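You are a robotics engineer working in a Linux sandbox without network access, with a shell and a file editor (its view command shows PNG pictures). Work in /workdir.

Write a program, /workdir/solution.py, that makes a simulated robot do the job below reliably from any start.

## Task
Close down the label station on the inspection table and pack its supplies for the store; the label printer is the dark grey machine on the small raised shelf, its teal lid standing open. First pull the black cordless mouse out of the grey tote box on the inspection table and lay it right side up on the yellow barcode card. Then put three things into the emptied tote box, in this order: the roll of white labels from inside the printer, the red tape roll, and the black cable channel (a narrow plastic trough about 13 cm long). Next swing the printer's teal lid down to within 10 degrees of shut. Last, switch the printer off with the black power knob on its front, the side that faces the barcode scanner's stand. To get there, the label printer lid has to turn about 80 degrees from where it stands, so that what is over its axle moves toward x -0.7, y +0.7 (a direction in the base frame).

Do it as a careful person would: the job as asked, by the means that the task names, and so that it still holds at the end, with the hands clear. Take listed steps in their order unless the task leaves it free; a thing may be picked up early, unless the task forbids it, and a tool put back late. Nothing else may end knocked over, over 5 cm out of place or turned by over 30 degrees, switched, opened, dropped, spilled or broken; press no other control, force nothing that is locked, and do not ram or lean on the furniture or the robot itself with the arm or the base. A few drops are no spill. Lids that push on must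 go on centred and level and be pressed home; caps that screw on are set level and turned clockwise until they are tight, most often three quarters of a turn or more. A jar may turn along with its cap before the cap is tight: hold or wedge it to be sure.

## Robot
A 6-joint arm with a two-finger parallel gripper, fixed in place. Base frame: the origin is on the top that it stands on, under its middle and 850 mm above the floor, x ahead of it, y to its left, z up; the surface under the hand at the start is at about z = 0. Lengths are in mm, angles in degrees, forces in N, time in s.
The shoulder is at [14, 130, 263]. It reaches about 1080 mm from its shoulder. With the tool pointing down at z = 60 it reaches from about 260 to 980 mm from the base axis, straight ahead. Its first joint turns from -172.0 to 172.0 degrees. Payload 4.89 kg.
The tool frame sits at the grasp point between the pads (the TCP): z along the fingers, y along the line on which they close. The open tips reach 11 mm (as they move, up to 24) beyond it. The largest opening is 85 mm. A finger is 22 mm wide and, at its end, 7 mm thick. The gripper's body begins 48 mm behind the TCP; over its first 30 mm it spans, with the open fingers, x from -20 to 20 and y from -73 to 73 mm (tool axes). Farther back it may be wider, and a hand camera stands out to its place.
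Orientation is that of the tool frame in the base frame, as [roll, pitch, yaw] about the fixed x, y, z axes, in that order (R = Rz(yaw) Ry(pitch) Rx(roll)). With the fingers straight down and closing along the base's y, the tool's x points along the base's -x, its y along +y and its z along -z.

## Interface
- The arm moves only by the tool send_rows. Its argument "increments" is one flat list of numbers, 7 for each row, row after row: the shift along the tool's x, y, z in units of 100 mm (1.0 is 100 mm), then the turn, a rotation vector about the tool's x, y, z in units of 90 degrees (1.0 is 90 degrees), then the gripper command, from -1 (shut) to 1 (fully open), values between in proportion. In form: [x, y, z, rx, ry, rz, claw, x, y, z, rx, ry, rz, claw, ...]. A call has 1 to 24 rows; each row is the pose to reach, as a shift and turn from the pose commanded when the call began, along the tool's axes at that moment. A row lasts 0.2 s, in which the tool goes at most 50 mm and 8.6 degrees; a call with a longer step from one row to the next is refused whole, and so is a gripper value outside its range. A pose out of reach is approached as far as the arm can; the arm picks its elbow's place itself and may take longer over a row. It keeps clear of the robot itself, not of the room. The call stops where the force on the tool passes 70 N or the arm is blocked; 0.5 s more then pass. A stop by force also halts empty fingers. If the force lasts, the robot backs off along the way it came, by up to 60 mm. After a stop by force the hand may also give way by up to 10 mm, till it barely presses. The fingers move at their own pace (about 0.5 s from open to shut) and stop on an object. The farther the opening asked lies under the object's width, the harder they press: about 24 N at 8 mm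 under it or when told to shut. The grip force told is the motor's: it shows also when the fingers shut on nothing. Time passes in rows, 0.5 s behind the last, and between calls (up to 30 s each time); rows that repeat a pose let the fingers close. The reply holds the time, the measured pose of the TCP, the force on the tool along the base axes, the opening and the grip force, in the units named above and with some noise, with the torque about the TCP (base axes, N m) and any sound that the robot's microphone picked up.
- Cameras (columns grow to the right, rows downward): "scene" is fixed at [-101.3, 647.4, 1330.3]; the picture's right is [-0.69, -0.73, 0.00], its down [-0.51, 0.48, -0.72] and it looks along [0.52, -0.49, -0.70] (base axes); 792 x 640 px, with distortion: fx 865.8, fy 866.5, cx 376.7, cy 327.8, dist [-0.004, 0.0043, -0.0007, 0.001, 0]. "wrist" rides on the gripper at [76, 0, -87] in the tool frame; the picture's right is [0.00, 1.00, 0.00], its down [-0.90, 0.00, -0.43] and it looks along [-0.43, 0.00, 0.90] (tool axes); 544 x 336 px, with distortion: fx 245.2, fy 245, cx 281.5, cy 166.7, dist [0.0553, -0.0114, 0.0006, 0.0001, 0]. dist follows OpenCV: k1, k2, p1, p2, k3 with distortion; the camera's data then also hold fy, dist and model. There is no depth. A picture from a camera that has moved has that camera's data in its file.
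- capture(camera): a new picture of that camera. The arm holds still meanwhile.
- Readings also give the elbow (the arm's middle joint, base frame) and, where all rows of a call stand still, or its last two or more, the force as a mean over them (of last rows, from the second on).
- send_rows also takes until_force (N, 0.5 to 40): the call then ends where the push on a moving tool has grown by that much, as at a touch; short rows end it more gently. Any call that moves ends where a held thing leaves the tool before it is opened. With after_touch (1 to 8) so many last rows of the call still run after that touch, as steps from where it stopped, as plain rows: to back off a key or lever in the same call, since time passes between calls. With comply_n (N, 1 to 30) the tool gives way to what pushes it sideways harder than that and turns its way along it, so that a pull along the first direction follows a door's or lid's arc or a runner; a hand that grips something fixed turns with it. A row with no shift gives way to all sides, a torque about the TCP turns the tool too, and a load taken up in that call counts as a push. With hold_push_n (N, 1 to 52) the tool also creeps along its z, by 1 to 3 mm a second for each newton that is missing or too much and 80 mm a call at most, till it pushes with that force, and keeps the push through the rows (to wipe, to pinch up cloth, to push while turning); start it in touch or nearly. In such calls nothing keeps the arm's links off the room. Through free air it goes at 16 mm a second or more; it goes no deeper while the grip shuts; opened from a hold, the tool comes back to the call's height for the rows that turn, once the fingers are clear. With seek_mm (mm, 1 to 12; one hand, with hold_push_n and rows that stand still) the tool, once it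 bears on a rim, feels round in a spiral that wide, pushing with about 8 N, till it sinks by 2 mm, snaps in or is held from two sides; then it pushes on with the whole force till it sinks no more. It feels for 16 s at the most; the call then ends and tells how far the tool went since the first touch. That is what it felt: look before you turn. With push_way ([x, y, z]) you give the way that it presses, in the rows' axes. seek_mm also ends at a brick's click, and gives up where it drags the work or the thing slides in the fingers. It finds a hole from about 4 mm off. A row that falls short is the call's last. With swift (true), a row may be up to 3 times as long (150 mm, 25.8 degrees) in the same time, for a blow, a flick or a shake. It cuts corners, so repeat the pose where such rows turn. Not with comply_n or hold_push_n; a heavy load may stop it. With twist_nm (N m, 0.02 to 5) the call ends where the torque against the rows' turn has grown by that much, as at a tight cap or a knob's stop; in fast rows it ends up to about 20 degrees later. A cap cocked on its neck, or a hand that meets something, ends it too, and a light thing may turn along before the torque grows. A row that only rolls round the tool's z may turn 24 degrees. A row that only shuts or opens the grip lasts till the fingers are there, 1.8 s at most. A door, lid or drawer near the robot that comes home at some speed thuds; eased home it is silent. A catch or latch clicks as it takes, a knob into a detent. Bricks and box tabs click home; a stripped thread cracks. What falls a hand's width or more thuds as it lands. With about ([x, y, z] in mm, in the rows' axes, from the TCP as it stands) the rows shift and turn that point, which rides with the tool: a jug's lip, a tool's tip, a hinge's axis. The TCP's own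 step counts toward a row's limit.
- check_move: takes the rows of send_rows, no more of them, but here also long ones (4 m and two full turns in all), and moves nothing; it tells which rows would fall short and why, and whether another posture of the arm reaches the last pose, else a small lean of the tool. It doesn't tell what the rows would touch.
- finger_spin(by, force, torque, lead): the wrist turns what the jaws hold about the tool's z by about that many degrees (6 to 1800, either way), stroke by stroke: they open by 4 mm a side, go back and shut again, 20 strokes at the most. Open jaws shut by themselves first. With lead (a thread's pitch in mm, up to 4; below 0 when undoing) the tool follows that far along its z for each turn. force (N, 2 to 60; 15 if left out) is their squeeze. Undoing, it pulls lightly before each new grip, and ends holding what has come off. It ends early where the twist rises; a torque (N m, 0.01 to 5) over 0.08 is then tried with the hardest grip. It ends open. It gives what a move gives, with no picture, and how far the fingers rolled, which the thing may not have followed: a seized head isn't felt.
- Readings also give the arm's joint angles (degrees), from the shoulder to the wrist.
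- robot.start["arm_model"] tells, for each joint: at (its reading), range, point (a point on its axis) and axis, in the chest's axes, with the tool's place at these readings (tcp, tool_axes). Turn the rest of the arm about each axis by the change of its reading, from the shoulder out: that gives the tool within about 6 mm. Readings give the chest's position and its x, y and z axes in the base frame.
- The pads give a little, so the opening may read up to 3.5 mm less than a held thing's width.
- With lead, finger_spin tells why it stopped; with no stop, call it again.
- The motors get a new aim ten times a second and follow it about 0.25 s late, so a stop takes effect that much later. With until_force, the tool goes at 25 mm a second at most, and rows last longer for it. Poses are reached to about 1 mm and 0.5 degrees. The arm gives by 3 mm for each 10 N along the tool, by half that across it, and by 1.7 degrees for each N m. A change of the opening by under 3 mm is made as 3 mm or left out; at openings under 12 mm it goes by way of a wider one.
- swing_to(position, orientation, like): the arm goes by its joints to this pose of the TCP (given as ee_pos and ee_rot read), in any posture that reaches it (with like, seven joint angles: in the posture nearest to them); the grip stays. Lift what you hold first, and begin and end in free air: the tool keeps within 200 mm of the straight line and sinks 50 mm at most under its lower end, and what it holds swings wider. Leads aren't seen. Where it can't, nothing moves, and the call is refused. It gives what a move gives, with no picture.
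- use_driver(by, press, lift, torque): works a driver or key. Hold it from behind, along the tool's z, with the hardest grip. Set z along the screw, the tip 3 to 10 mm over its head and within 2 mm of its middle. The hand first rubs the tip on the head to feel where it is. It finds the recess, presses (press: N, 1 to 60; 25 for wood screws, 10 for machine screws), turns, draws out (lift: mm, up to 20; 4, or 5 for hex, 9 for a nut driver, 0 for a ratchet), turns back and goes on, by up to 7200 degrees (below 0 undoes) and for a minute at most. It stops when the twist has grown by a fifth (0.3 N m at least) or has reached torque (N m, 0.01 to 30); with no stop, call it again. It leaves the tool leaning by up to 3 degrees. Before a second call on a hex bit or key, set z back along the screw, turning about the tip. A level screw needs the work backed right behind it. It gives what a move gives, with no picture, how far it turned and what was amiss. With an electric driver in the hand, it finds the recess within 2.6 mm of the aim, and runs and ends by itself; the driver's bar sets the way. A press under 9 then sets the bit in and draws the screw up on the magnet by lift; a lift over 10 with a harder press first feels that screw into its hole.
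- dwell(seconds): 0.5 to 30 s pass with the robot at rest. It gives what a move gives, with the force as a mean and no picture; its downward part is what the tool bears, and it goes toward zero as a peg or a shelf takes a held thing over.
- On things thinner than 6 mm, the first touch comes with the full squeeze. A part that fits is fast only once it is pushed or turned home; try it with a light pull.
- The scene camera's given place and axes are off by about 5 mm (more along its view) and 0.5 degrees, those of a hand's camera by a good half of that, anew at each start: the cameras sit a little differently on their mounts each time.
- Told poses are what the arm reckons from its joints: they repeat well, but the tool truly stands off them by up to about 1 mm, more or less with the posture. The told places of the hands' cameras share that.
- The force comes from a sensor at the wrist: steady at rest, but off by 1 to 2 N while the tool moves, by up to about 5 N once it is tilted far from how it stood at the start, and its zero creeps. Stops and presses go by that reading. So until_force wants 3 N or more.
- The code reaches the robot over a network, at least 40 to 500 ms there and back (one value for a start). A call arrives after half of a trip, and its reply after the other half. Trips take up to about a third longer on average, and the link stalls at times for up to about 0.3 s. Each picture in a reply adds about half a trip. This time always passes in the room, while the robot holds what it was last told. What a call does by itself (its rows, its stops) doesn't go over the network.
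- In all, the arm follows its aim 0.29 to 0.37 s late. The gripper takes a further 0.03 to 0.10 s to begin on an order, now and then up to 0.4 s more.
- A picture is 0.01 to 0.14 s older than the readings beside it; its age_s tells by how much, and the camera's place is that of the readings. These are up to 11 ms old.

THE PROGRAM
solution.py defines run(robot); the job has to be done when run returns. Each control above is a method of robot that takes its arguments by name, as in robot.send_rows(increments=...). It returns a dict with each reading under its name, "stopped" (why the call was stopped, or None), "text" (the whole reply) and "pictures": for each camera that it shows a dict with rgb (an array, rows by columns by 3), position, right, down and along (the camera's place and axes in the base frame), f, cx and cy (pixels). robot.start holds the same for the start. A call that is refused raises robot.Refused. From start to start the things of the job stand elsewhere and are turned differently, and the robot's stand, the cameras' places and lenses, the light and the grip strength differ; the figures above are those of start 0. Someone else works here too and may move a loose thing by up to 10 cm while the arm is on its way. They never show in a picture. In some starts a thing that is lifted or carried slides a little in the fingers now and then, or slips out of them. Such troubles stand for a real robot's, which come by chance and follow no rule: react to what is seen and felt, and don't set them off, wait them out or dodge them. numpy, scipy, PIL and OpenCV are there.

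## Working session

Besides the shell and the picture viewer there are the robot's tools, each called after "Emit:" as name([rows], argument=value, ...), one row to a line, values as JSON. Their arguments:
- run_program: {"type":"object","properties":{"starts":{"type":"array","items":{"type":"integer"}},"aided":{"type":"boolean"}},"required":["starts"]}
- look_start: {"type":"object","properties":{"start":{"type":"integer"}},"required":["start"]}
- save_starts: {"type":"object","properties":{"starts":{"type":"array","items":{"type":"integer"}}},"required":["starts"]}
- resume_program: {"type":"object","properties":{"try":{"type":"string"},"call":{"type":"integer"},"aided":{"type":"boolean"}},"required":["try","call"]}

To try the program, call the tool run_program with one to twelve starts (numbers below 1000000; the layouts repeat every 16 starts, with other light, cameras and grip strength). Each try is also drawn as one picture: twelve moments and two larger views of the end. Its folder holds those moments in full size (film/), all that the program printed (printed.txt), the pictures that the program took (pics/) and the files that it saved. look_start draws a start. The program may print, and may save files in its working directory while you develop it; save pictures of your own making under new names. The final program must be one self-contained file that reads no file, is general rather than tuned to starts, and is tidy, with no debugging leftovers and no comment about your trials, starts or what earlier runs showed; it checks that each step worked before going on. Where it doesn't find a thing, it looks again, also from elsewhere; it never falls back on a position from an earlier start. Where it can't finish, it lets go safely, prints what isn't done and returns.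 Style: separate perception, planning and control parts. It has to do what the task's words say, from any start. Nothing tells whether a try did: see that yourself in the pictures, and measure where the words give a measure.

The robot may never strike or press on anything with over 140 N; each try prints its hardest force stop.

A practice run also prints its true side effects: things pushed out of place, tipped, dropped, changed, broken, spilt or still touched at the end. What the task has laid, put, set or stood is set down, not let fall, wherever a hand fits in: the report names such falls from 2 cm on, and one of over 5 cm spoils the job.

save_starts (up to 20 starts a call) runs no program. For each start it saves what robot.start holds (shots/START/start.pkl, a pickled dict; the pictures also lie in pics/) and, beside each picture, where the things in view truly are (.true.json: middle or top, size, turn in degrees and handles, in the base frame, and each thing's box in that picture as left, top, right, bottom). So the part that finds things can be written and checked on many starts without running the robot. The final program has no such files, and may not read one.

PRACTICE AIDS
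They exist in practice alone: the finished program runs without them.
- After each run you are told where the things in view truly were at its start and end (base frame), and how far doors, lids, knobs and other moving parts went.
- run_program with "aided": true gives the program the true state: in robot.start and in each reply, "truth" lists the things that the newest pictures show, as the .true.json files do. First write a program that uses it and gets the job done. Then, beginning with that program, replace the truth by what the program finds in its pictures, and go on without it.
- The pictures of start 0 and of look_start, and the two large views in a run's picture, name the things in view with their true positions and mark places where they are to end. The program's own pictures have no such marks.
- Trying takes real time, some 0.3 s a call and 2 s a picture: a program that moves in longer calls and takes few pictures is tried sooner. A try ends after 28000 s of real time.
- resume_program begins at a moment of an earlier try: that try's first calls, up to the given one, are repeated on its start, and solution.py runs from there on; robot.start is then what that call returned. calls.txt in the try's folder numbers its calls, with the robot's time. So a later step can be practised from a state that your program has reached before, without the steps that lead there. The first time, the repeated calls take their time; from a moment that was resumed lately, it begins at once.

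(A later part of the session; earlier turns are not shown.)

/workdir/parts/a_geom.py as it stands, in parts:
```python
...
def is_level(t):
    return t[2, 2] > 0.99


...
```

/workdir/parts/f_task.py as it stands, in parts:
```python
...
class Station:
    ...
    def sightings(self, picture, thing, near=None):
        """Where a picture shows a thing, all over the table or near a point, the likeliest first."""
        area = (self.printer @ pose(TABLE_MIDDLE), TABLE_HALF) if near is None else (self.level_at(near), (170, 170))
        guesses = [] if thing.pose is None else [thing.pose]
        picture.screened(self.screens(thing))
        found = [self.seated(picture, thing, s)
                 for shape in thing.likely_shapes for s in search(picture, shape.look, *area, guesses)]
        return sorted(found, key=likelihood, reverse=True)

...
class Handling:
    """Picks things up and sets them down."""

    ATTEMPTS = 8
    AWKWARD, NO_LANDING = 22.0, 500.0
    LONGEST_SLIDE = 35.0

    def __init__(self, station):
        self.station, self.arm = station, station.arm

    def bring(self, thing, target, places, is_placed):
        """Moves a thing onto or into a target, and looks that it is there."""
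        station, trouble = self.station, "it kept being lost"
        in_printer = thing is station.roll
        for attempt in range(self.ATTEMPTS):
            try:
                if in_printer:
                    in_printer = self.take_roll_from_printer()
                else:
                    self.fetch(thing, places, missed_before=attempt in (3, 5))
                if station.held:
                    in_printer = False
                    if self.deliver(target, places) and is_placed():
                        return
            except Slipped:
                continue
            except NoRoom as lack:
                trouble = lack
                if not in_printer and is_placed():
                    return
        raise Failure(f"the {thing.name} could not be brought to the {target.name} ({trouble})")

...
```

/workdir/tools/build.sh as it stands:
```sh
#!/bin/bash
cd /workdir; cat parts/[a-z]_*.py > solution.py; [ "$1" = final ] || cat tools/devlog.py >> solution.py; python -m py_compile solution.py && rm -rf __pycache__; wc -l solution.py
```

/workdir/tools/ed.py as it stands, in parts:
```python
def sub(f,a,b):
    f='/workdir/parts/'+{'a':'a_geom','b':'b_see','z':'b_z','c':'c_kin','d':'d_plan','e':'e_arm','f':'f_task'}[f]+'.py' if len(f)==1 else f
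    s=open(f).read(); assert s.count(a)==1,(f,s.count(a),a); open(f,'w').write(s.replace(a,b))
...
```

View /workdir/runs/027_start130/film.png

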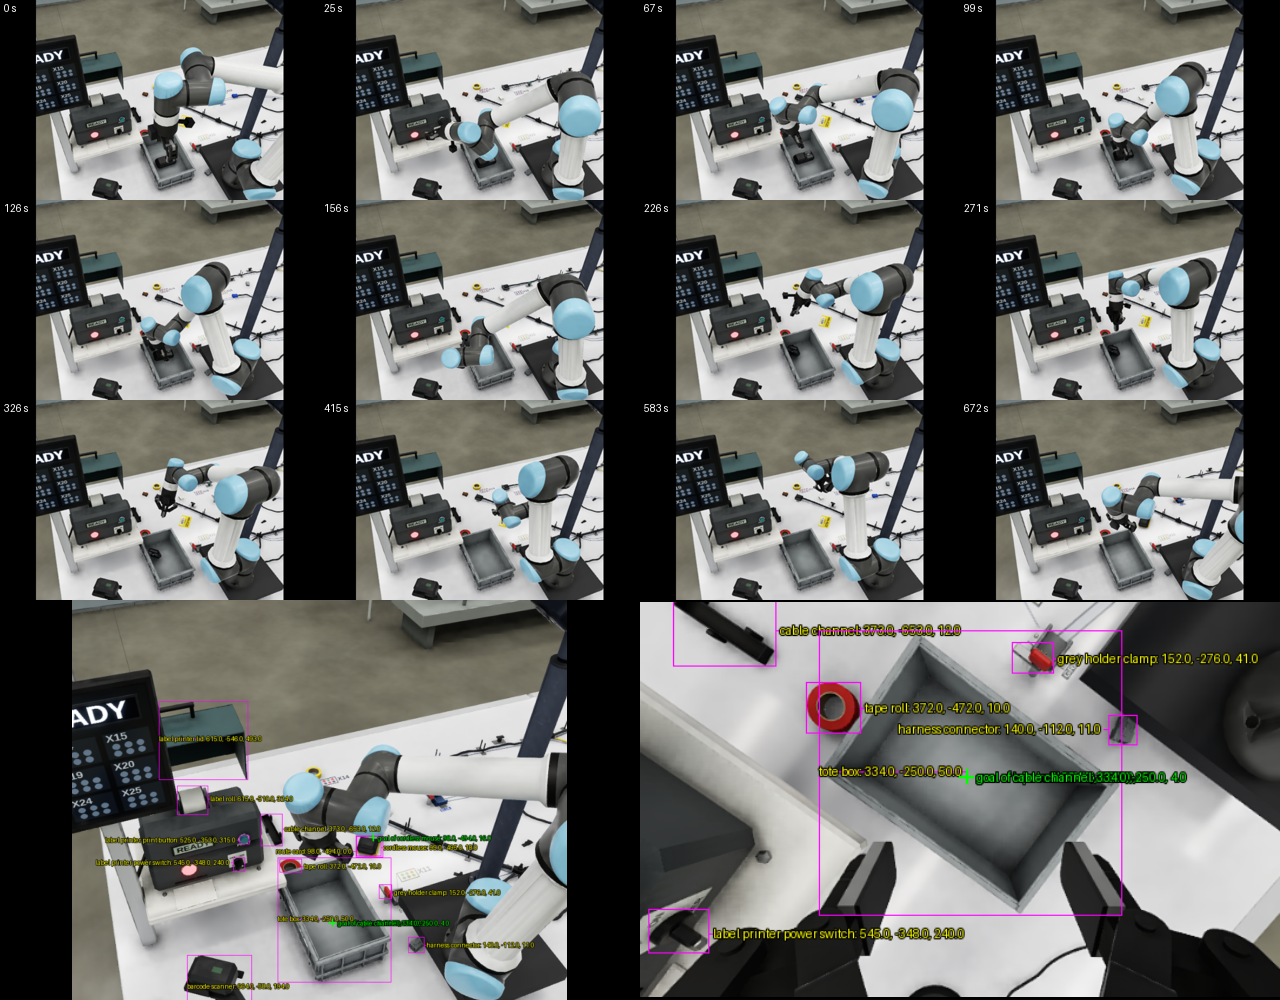

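```bash
cd /workdir && python - <<'EOF'
import sys; sys.path.insert(0,'tools')
from ed import *
sub('f', "guesses = [] if thing.pose is None else [thing.pose]", "guesses = [thing.pose] if thing.pose is not None and is_level(thing.pose) else []")
sub('f', "ATTEMPTS = 8", "ATTEMPTS = 12")
sub('f', "missed_before=attempt in (3, 5))", "missed_before=attempt in (3, 5, 8))")
EOF
cat parts/a_geom.py parts/e_arm.py; cat tools/stress.py
```

```text
from collections import namedtuple
from itertools import islice, product

import cv2
import numpy as np
from scipy import ndimage, spatial
from scipy.spatial.transform import Rotation

# ======================================================================================
# Geometry (lengths in mm, angles in degrees, poses as 4 x 4 matrices in the base frame)
# ======================================================================================

EX, EY, EZ = np.eye(3)


def unit(v):
    v = np.asarray(v, float)
    return v / np.linalg.norm(v, axis=-1, keepdims=True)


def turn(axis, degrees):
    return Rotation.from_rotvec(unit(axis) * np.radians(degrees)).as_matrix()


def pose(position, rotation=np.eye(3)):
    t = np.eye(4)
    t[:3, :3], t[:3, 3] = rotation, position
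    return t


def stacked(positions, rotations):
    poses = np.tile(np.eye(4), (len(positions), 1, 1))
    poses[:, :3, :3], poses[:, :3, 3] = rotations.as_matrix(), positions
    return poses


def upright(position, yaw):
    return pose(position, turn(EZ, yaw))


def yaw_of(t):
    return np.degrees(np.arctan2(t[1, 0], t[0, 0]))


def is_level(t):
    return t[2, 2] > 0.99


def levelled(t):
    return t if is_level(t) else upright(t[:3, 3] * (1, 1, 0), yaw_of(t))


def place(t, points):
    return np.asarray(points, float) @ t[:3, :3].T + t[:3, 3]


def inverse(t):
    return pose(-t[:3, :3].T @ t[:3, 3], t[:3, :3].T)


def shifted(t, offset):
    return pose(t[:3, 3] + offset, t[:3, :3])


def backed(t, distance):
    """The tool pose drawn back along its own fingers."""
    return shifted(t, -distance * t[:3, 2])


def swung(point, axis, degrees):
    """The motion that turns things about a line."""
    r = turn(axis, degrees)
    return pose(point - r @ point, r)


def tool_pose(position, pointing, closing):
    z = unit(pointing)
    y = unit(closing - z * np.dot(closing, z))
    return pose(position, np.column_stack([np.cross(y, z), y, z]))


def separation(a, b):
    """Distance and angle between two poses."""
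    cosine = (np.trace(a[:3, :3].T @ b[:3, :3]) - 1) / 2
    return np.linalg.norm(a[:3, 3] - b[:3, 3]), np.degrees(np.arccos(np.clip(cosine, -1, 1)))


def nearest(poses, t):
    return int(np.argmin([np.add(*separation(t, other)) for other in poses]))


def partway(a, b, share):
    vector = Rotation.from_matrix(a[:3, :3].T @ b[:3, :3]).as_rotvec()
    rotation = a[:3, :3] @ Rotation.from_rotvec(share * vector).as_matrix()
    return pose(a[:3, 3] + share * (b[:3, 3] - a[:3, 3]), rotation)


def line(a, b, step=20.0, step_turn=5.0):
    """Poses on the straight way from a (left out) to b."""
    distance, angle = separation(a, b)
    n = max(1, int(np.ceil(max(distance / step, angle / step_turn))))
    return [partway(a, b, k / n) for k in range(1, n + 1)]


def polyline(poses, step=20.0, step_turn=5.0):
    return [t for a, b in zip(poses, poses[1:]) for t in line(a, b, step, step_turn)]


def wrap(angle, period=360.0):
    return (angle + period / 2) % period - period / 2


# ======================================================================================
# Control: rows, travel, the fingers and the cameras
# ======================================================================================

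class Failure(Exception):
    """A step can't be finished."""


class NotFound(Failure):
    """A thing is not seen, wherever the robot looks."""


class NoRoom(Failure):
    """A thing can't be taken where it is believed to be."""


class Slipped(Exception):
    """The held thing has left the fingers."""


class Arm:
    """Sends tool poses to the robot, takes its pictures and keeps its last reading."""

    ROWS_PER_CALL = 24
    LONGEST_ROW = (45.0, 8.0)

    def __init__(self, robot):
        self.robot, self.reading = robot, robot.start
        self.kin = Kinematics(robot.start)
        self.opening = float(min(self.gap, 85))
        self.lens = robot.start["pictures"]["wrist"]
        self.told_mount = inverse(self.tool) @ Camera.told_pose(self.lens)
        self.mount_error = np.eye(4)

    @property
    def tool(self):
        rotation = Rotation.from_euler("xyz", self.reading["ee_rot"], degrees=True)
        return pose(self.reading["ee_pos"], rotation.as_matrix())

    @property
    def joints(self):
        return np.delete(self.reading["joint angles"], 2)

    @property
    def gap(self):
        return self.reading["finger_gap"]

    def _send(self, poses, **guards):
        here, rows = inverse(self.tool), []
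        for step in (here @ t for t in poses):
            twist = Rotation.from_matrix(step[:3, :3]).as_rotvec(degrees=True)
            rows += [*step[:3, 3] / 100, *twist / 90, self.opening / 42.5 - 1]
        self.reading = self.robot.send_rows(increments=[float(value) for value in rows], **guards)
        return not self.reading["stopped"]

    def follow(self, poses, step=25.0, step_turn=5.0, **guards):
        """Moves through the poses in rows of at most step and step_turn; False if the robot stopped on the way."""
        rows = polyline([self.tool, *poses], step, step_turn) + [poses[-1]]
        while rows:
            rows = line(self.tool, rows[0], *self.LONGEST_ROW) + rows[1:]
            if not self._send(rows[:self.ROWS_PER_CALL], **guards):
                return False
            rows = rows[self.ROWS_PER_CALL:]
        return True

    def follow_joints(self, route, pace):
        """Moves along closely spaced joint angles, at a share of the longest rows."""
        step, step_turn = pace * np.array(self.LONGEST_ROW)
        poses, kept = self.kin.forward(route), [self.tool]
        for this, following in zip(poses, poses[1:]):
            distance, angle = separation(kept[-1], following)
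            if distance > step or angle > step_turn:
                kept.append(this)
        return self.follow(kept[1:] + [poses[-1]] * 2, *self.LONGEST_ROW)

    def set_opening(self, opening):
        if opening != self.opening:
            self.opening = float(opening)
            self._send([self.tool] * 3)

    def hand_camera(self):
        """The hand's camera in the tool's frame."""
        return Camera(self.lens, self.told_mount @ self.mount_error, self._hand_balls())

    def first_picture(self, camera):
        return self._developed(camera, self.robot.start["pictures"][camera])

    def picture(self, camera):
        return self._developed(camera, self.robot.capture(camera=camera)["pictures"][camera])

    def _developed(self, camera, data):
        balls = moved_balls(self.tool, self._hand_balls())
        if camera == "wrist":
            return Picture(data, Camera.told_pose(data) @ self.mount_error, balls)
        centres, radii = self.kin.arm_balls(self.joints)
        return Picture(data, Camera.told_pose(data), np.vstack([balls, np.c_[centres[0], radii]]))

    def _hand_balls(self):
        return np.vstack([body_balls(self.gap), finger_balls(self.gap)])




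# ---- stress test: deliberate drops, for practising recovery
_rng = np.random.default_rng(int(_time.time()))
_D = {"left": None, "done": set()}
_ROWS = {"mouse": 75, "label roll": 105, "red tape roll": 65, "cable channel": 75}
_plain_send = Arm._send
def _dropping_send(s, poses, **g):
    st = _L["st"]
    if st.held and st.held.name not in _D["done"] and s.gap > 10:
        if _D["left"] is None: _D["left"] = int(_rng.integers(8, _ROWS[st.held.name]))
        if _D["left"] < len(poses):
            k = _D["left"]; name = st.held.name; _D["done"].add(name); _D["left"] = None
            here, rows = inverse(s.tool), []
            for i, step in enumerate(here @ t for t in poses[:k + 3]):
                rows += [*step[:3, 3] / 100, *Rotation.from_matrix(step[:3, :3]).as_rotvec(degrees=True) / 90, -1 if i < k else min(85, s.gap + 5) / 42.5 - 1]
            s.reading = s.robot.send_rows(increments=[float(v) for v in rows]); _L["n"] += 1
            _log(f"[{_L['n']}] DROP {name} at {_fmt(poses[k])}")
            s.reading = s.robot.dwell(seconds=1); _L["n"] += 1
            _plain_send(s, [s.tool] * 3)
            return False
        _D["left"] -= len(poses)
    return _plain_send(s, poses, **g)
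Arm._send = _dropping_send
def _run(robot):
    job = Job(robot); st = job.station; job.survey(); out = []
    for name, step in (("mouse", job.lay_mouse_on_card), ("roll", lambda: job.pack(st.roll, 92)), ("tape", lambda: job.pack(st.tape, -85)), ("channel", lambda: job.pack(st.channel, -5))):
        _D["left"] = None
        try:
            step(); out.append(name + " ok")
        except Failure as e:
            out.append(f"{name} FAILED {e}"); _log(f"[{_L['n']}] FAILED {name} {e}")
            if st.held: job.handling.put_aside()
    print("; ".join(out)); _log("RESULT", "; ".join(out))
```

```bash
cd /workdir && cat parts/b_see.py
```

```text
# ======================================================================================
# Perception: pictures, edge models, and fitting the one to the other
# ======================================================================================

class Camera:
    """A lens at a place: where points fall in its picture, and which of them the robot or a block hides."""

    COARSE = 4

    def __init__(self, data, where, robot_balls):
        self.pose = where
        self.focal, self.centre = np.array([data["f"], data.get("fy", data["f"])]), np.array([data["cx"], data["cy"]])
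        self.dist = np.array(data.get("dist", np.zeros(5)), float)
        self.size = np.array(data["rgb"].shape[1::-1])
        columns, rows = np.meshgrid(*[np.arange(0, n + self.COARSE, self.COARSE) for n in self.size])
        self.grid = self.rays(np.stack([columns, rows], axis=-1))
        self.depth = self.robot_depth = self._ball_depth(robot_balls)

    @staticmethod
    def told_pose(data):
        axes = np.column_stack([data["right"], data["down"], data["along"]])
        return pose(data["position"], Rotation.from_matrix(axes).as_matrix())

    @property
    def eye(self):
        return self.pose[:3, 3]

    def rays(self, pixels):
        flat = ((np.asarray(pixels, float) - self.centre) / self.focal).reshape(-1, 1, 2)
        flat = cv2.undistortPoints(flat, np.eye(3), self.dist)[:, 0]
        return unit(np.c_[flat, np.ones(len(flat))] @ self.pose[:3, :3].T).reshape(np.shape(pixels)[:-1] + (3,))

    def project(self, points):
        local = (points - self.eye) @ self.pose[:3, :3]
        x, y = (np.clip(local[..., k] / np.maximum(local[..., 2], 1e-3), -1.8, 1.8) for k in (0, 1))
        k1, k2, p1, p2, k3 = self.dist
        r2 = x * x + y * y
        gain = 1 + r2 * (k1 + r2 * (k2 + r2 * k3))
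        bent = [x * gain + 2 * p1 * x * y + p2 * (r2 + 2 * x * x), y * gain + 2 * p2 * x * y + p1 * (r2 + 2 * y * y)]
        return np.stack(bent, axis=-1) * self.focal + self.centre

    def shows(self, points):
        pixels = self.project(points)
        inside = np.all((pixels > 3) & (pixels < self.size - 4), axis=-1)
        cells = np.rint(np.clip(pixels, 0, self.size - 1) / self.COARSE).astype(int)
        return inside & (np.linalg.norm(points - self.eye, axis=-1) < self.depth[cells[..., 1], cells[..., 0]] + 8)

    def screened(self, blocks):
        """From now on, whatever lies behind these blocks counts as hidden."""
        self.depth = np.minimum(self.robot_depth, distance_to_blocks(self.eye, self.grid, blocks))
        return self

    def _ball_depth(self, balls):
        depth = np.full(self.grid.shape[:2], np.inf)
        for centre, radius in zip(balls[:, :3] - self.eye, balls[:, 3] + 2):
            if np.linalg.norm(centre) > radius + 15:
                along = self.grid @ centre
                met = (along > 0) & (centre @ centre - along ** 2 < radius ** 2)
                depth[met] = np.minimum(depth[met], along[met] - radius)
        return depth


class Picture(Camera):
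    """A camera with the colour maps of its picture, balanced on the white table."""

    def __init__(self, data, where, robot_balls):
        super().__init__(data, where, robot_balls)
        rgb = cv2.GaussianBlur(data["rgb"].astype(np.float32), (0, 0), 0.7)
        level = rgb.mean(axis=2)
        r, g, b = np.moveaxis(rgb / np.median(rgb[level >= np.percentile(level, 80)], axis=0), 2, 0)
        self.maps = {"light": np.minimum((r + g + b) / 3, 1.3),
                     "red": np.clip(1.8 * (r - np.maximum(g, b)) / (r + 0.15), 0, 1),
                     "yellow": np.clip(1.8 * (np.minimum(r, g) - b) / (g + 0.2), 0, 1),
                     "teal": np.clip(4.0 * (np.minimum(g, b) - r) / (g + 0.05), 0, 1)}

    def sample(self, colour, points):
        pixels = self.project(points)
        return ndimage.map_coordinates(self.maps[colour], [pixels[..., 1], pixels[..., 0]], order=1, mode="nearest")


def distance_to_blocks(origin, rays, blocks):
    """How far rays from one point run until they meet a block."""
    columns = rays.reshape(-1, 3).T
    least = np.full(columns.shape[1], np.inf)
    for frame, half, rounding in blocks:
        start, way = place(inverse(frame), origin), frame[:3, :3].T @ columns + 1e-9
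        a, b = ((side * (half + rounding) - start)[:, None] / way for side in (-1, 1))
        near, far = np.minimum(a, b).max(axis=0), np.maximum(a, b).min(axis=0)
        least = np.where((near < far) & (near > 0), np.minimum(least, near), least)
    return least.reshape(rays.shape[:-1])


def rectangle(length, width, chamfer=0.0):
    x, y, c = length / 2, width / 2, chamfer
    corners = [(x, c - y), (x, y - c), (x - c, y), (c - x, y), (-x, y - c), (-x, c - y), (c - x, -y), (x - c, -y)]
    return np.array(corners if chamfer else corners[::2], float)


def circle(radius, corners=16):
    angles = 2 * np.pi * np.arange(corners) / corners
    return radius * np.column_stack([np.cos(angles), np.sin(angles)])


class Edges:
    """Points on the edges of a model, each with the normals of the two faces that meet there.

    A point of a mark is seen while its first face is; any other only where it lies on the silhouette.
    Its sign is 1 where the inside is higher in the colour map than the outside, and -1 where it is lower.
    """

    def __init__(self, rows):
        self.rows = np.array(rows, float).reshape(-1, 11)
        self.point, self.first, self.second = self.rows[:, 0:3], self.rows[:, 3:6], self.rows[:, 6:9]
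        self.is_mark, self.sign = self.rows[:, 9] > 0, self.rows[:, 10]

    def __add__(self, other):
        return Edges(np.vstack([self.rows, other.rows]))

    def moved(self, t):
        turned = [normal @ t[:3, :3].T for normal in (self.first, self.second)]
        return Edges(np.column_stack([place(t, self.point), *turned, self.rows[:, 9:]]))

    def thinned(self, count):
        return Edges(self.rows[np.unique(np.linspace(0, len(self.rows) - 1, count).astype(int))])

    @staticmethod
    def _round(corners, step):
        for a, b in zip(corners, np.roll(corners, -1, axis=0)):
            n = max(1, round(np.linalg.norm(b - a) / step))
            for s in (np.arange(n) + 0.5) / n:
                yield a + s * (b - a), np.cross(unit([*(b - a), 0]), EZ)

    @classmethod
    def mark(cls, corners, height, sign, step=5.0):
        """The border of a level patch."""
        return cls([[*p, height, *EZ, *out, 1, sign] for p, out in cls._round(corners, step)])

    @classmethod
    def collars(cls, corners, low, high, sign, step=6.0):
        """The two borders of a band round an upright prism."""
        return cls([[*p, z, *out, *face, 1, sign]
                    for z, face in ((low, -EZ), (high, EZ)) for p, out in cls._round(corners, step)])

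    @classmethod
    def rims(cls, corners, low, high, sign, step=6.0):
        """The edges round the two ends of an upright prism."""
        return cls([[*p, z, *face, *out, 0, sign]
                    for z, face in ((low, -EZ), (high, EZ)) for p, out in cls._round(corners, step)])

    @classmethod
    def flanks(cls, corners, low, high, sign, step=6.0):
        """The upright edges of a prism."""
        sides = np.array([out for _, out in cls._round(corners, np.inf)])
        return cls([[*p, z, *a, *b, 0, sign] for z in np.arange(low + step, high - step / 2, step)
                    for p, a, b in zip(corners, np.roll(sides, 1, axis=0), sides)])

    @classmethod
    def prism(cls, *shape):
        return cls.rims(*shape) + cls.flanks(*shape)

    @classmethod
    def hull(cls, layers, sign, step=6.0):
        """The edges of the convex solid round level outlines, each given with its height."""
        solid, rows = spatial.ConvexHull([(*p, height) for corners, height in layers for p in corners]), []
        for face, k in np.ndindex(solid.neighbors.shape):
            first, second = solid.equations[[face, solid.neighbors[face, k]], :3]
            a, b = solid.points[np.delete(solid.simplices[face], k)]
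            if face < solid.neighbors[face, k] and first @ second < 0.999:
                n = max(1, round(np.linalg.norm(b - a) / step))
                rows += [[*(a + s * (b - a)), *first, *second, 0, sign] for s in (np.arange(n) + 0.5) / n]
        return cls(rows)

    def tapered(self, slope):
        """The same box with its walls drawn in toward its foot."""
        rows = self.rows.copy()
        rows[:, :2] -= slope * (self.point[:, 2].max() - self.point[:, 2:]) * (self.first + self.second)[:, :2]
        rows[:, [5, 8]] -= slope * (rows[:, [5, 8]] == 0)
        return Edges(rows)

    def seen_from(self, eye, poses):
        """For each pose: the points, the way across each edge to its higher side, and which points are edges."""
        rotations = poses[:, :3, :3].transpose(0, 2, 1)
        points = self.point @ rotations + poses[:, None, :3, 3]
        view = unit((eye - poses[:, None, :3, 3]) @ poses[:, :3, :3] - self.point)
        a, b = np.sum(view * self.first, axis=-1), np.sum(view * self.second, axis=-1)
        outward = unit((a[..., None] * self.second - b[..., None] * self.first) * np.sign(a)[..., None] + 1e-9)
        return points, -self.sign[:, None] * outward @ rotations, np.where(self.is_mark, a > 0.2, a * b < 0)


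def step_strength(colour, high, low):
    return np.clip((high - low) / (high + (0.08 if colour == "light" else 0.3)) / 0.45, -1, 1)


def all_round(values, across, counted):
    """A mean over the edge points in which the side of the model that agrees least weighs half."""
    sides = (unit(across[..., :2] + 1e-9) @ circle(1, 8).T > 0.8) & counted[..., None]
    counts = sides.sum(axis=-2)
    means = np.sum(values[..., None] * sides, axis=-2) / np.maximum(counts, 1)
    mean = np.sum(values * counted, axis=-1) / np.maximum(counted.sum(axis=-1), 1)
    return (mean + np.minimum(np.where(counts >= 2, means, 1).min(axis=-1), mean)) / 2


def contrast(picture, edges, colour, poses, reach):
    """For each pose: how well the picture shows the model's edges, from 0 to 1, with a leeway of reach."""
    scores = []
    for batch in np.array_split(poses, 1 + len(poses) // 1000):
        points, across, active = edges.seen_from(picture.eye, batch)
        shown = active & picture.shows(points)
        strength = np.zeros(shown.shape)
        sides = (picture.sample(colour, points[shown] + s * across[shown]) for s in (reach, -reach))
        strength[shown] = step_strength(colour, *sides)
        share = shown.sum(axis=1) / np.maximum(active.sum(axis=1), 1)
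        scores.append(all_round(strength, across, shown) * np.minimum(share / 0.8, 1))
    return np.concatenate(scores)


Matches = namedtuple("Matches", "point across offset strength pixel share")


def match_edges(picture, edges, colour, where, reach):
    """Looks across each visible edge of a model, up to reach mm, for the step in the picture that belongs to it."""
    points, across, active = (v[0] for v in edges.seen_from(picture.eye, where[None]))
    shown = active & picture.shows(points)
    points, across = points[shown], across[shown]
    pixel = np.linalg.norm(points - picture.eye, axis=1) / picture.focal[0]
    spacing = np.maximum(pixel / 2, reach / 16)
    offsets = np.arange(-24, 25) * spacing[:, None]
    profile = picture.sample(colour, points[:, None] + offsets[..., None] * across[:, None])
    slope = np.gradient(profile, axis=1)
    limit = np.maximum(reach, 2.5 * pixel)[:, None]
    nearness = (1 - (offsets / limit) ** 2 / 2) * (np.abs(offsets) <= limit)
    k = 4 + np.argmax((slope * nearness)[:, 4:-4], axis=1)
    n = np.arange(len(k))
    before, peak, after = slope[n, k - 1], slope[n, k], slope[n, k + 1]
    between = np.clip((after - before) / np.maximum(2 * (2 * peak - before - after), 1e-6), -0.5, 0.5)
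    strength = np.maximum(step_strength(colour, profile[n, k + 4], profile[n, k - 4]), 0)
    share = shown.sum() / max(active.sum(), 1)
    return Matches(points, across, offsets[n, k] + between * spacing, strength, pixel, share)


def support(matches):
    """How far the picture bears out a model's visible edges, from 0 to 1."""
    if len(matches.point) < 8:
        return 0.0
    leeway = 1.3 + 1.2 * matches.pixel + 0.008 * np.linalg.norm(np.ptp(matches.point, axis=0))
    good = np.minimum(2.5 * matches.strength, 1) * (np.abs(matches.offset) < leeway)
    return float(all_round(good, matches.across, np.ones(len(good), bool)))


def adjust(pictures, edges, colour, where, reaches=(10, 6, 3, 2), mount_spread=None, level=True):
    """Slides and turns a model until it lies on its edges in all the pictures; unless level, it may tilt and rise too.

    With mount_spread (mm, degrees), the camera's place on its mount is fitted as well, and the pictures are
    corrected by it. Returns the model's pose and that correction.
    """
    mount, total, fixed = np.eye(4), np.zeros(12), 1e-6
    shift_spread, turn_spread = mount_spread or (fixed, fixed)
    model_spread = (300, 300, fixed, fixed, fixed, 2) if level else (30, 30, 30, 0.5, 0.5, 0.5)
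    spread = np.r_[model_spread, [shift_spread] * 3, [np.radians(turn_spread)] * 3]
    for reach in reaches:
        found = [match_edges(picture, edges, colour, where, reach) for picture in pictures]
        slopes = np.vstack([np.c_[m.across, np.cross(m.point - where[:3, 3], m.across),
                                  -m.across @ p.pose[:3, :3], -np.cross(m.point - p.eye, m.across) @ p.pose[:3, :3]]
                            for m, p in zip(found, pictures)])
        offsets, weights, pixels = np.hstack([[m.offset, m.strength, m.pixel] for m in found])
        step = np.zeros(12)
        for _ in range(6):
            w = weights / pixels ** 2 / (1 + ((offsets - slopes @ step) / np.maximum(pixels, reach / 4)) ** 2)
            step = np.linalg.solve((slopes.T * w) @ slopes + np.diag(spread ** -2.0),
                                   (slopes.T * w) @ offsets - total / spread ** 2)
        total += step
        where = pose(where[:3, 3] + step[:3], Rotation.from_rotvec(step[3:6]).as_matrix() @ where[:3, :3])
        if mount_spread:
            change = pose(step[6:9], Rotation.from_rotvec(step[9:]).as_matrix())
            mount = mount @ change
            for picture in pictures:
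                picture.pose = picture.pose @ change
    return where, mount
```

```bash
cd /workdir && tools/build.sh && timeout 560 python tools/dry.py 3 11 2>&1 | tail -20; awk 'length>120{print FILENAME": "FNR}' parts/[a-z]_*.py
```

```text
2101 solution.py
3 mouse t10 l0 c2>(-0,-0,0)c19 | roll>(84,0,180)c19 | red t t-20 l0 c4>(-84,10,30)c13 | cable t0 l0 c5>(-0,10,120)c5 [23, 13, 6, 13, 6, 10, 13, 28] 128 314 15s
11 mouse t10 l0 c2>(21,-15,180)c9 | roll>(84,0,180)c19 | red t t-10 l0 c2>(-84,-10,60)c14 | cable t0 l0 c5>(0,-10,-120)c5 [26, 11, 3, 14, 6, 10, 13, 39] 130 333 22s
```

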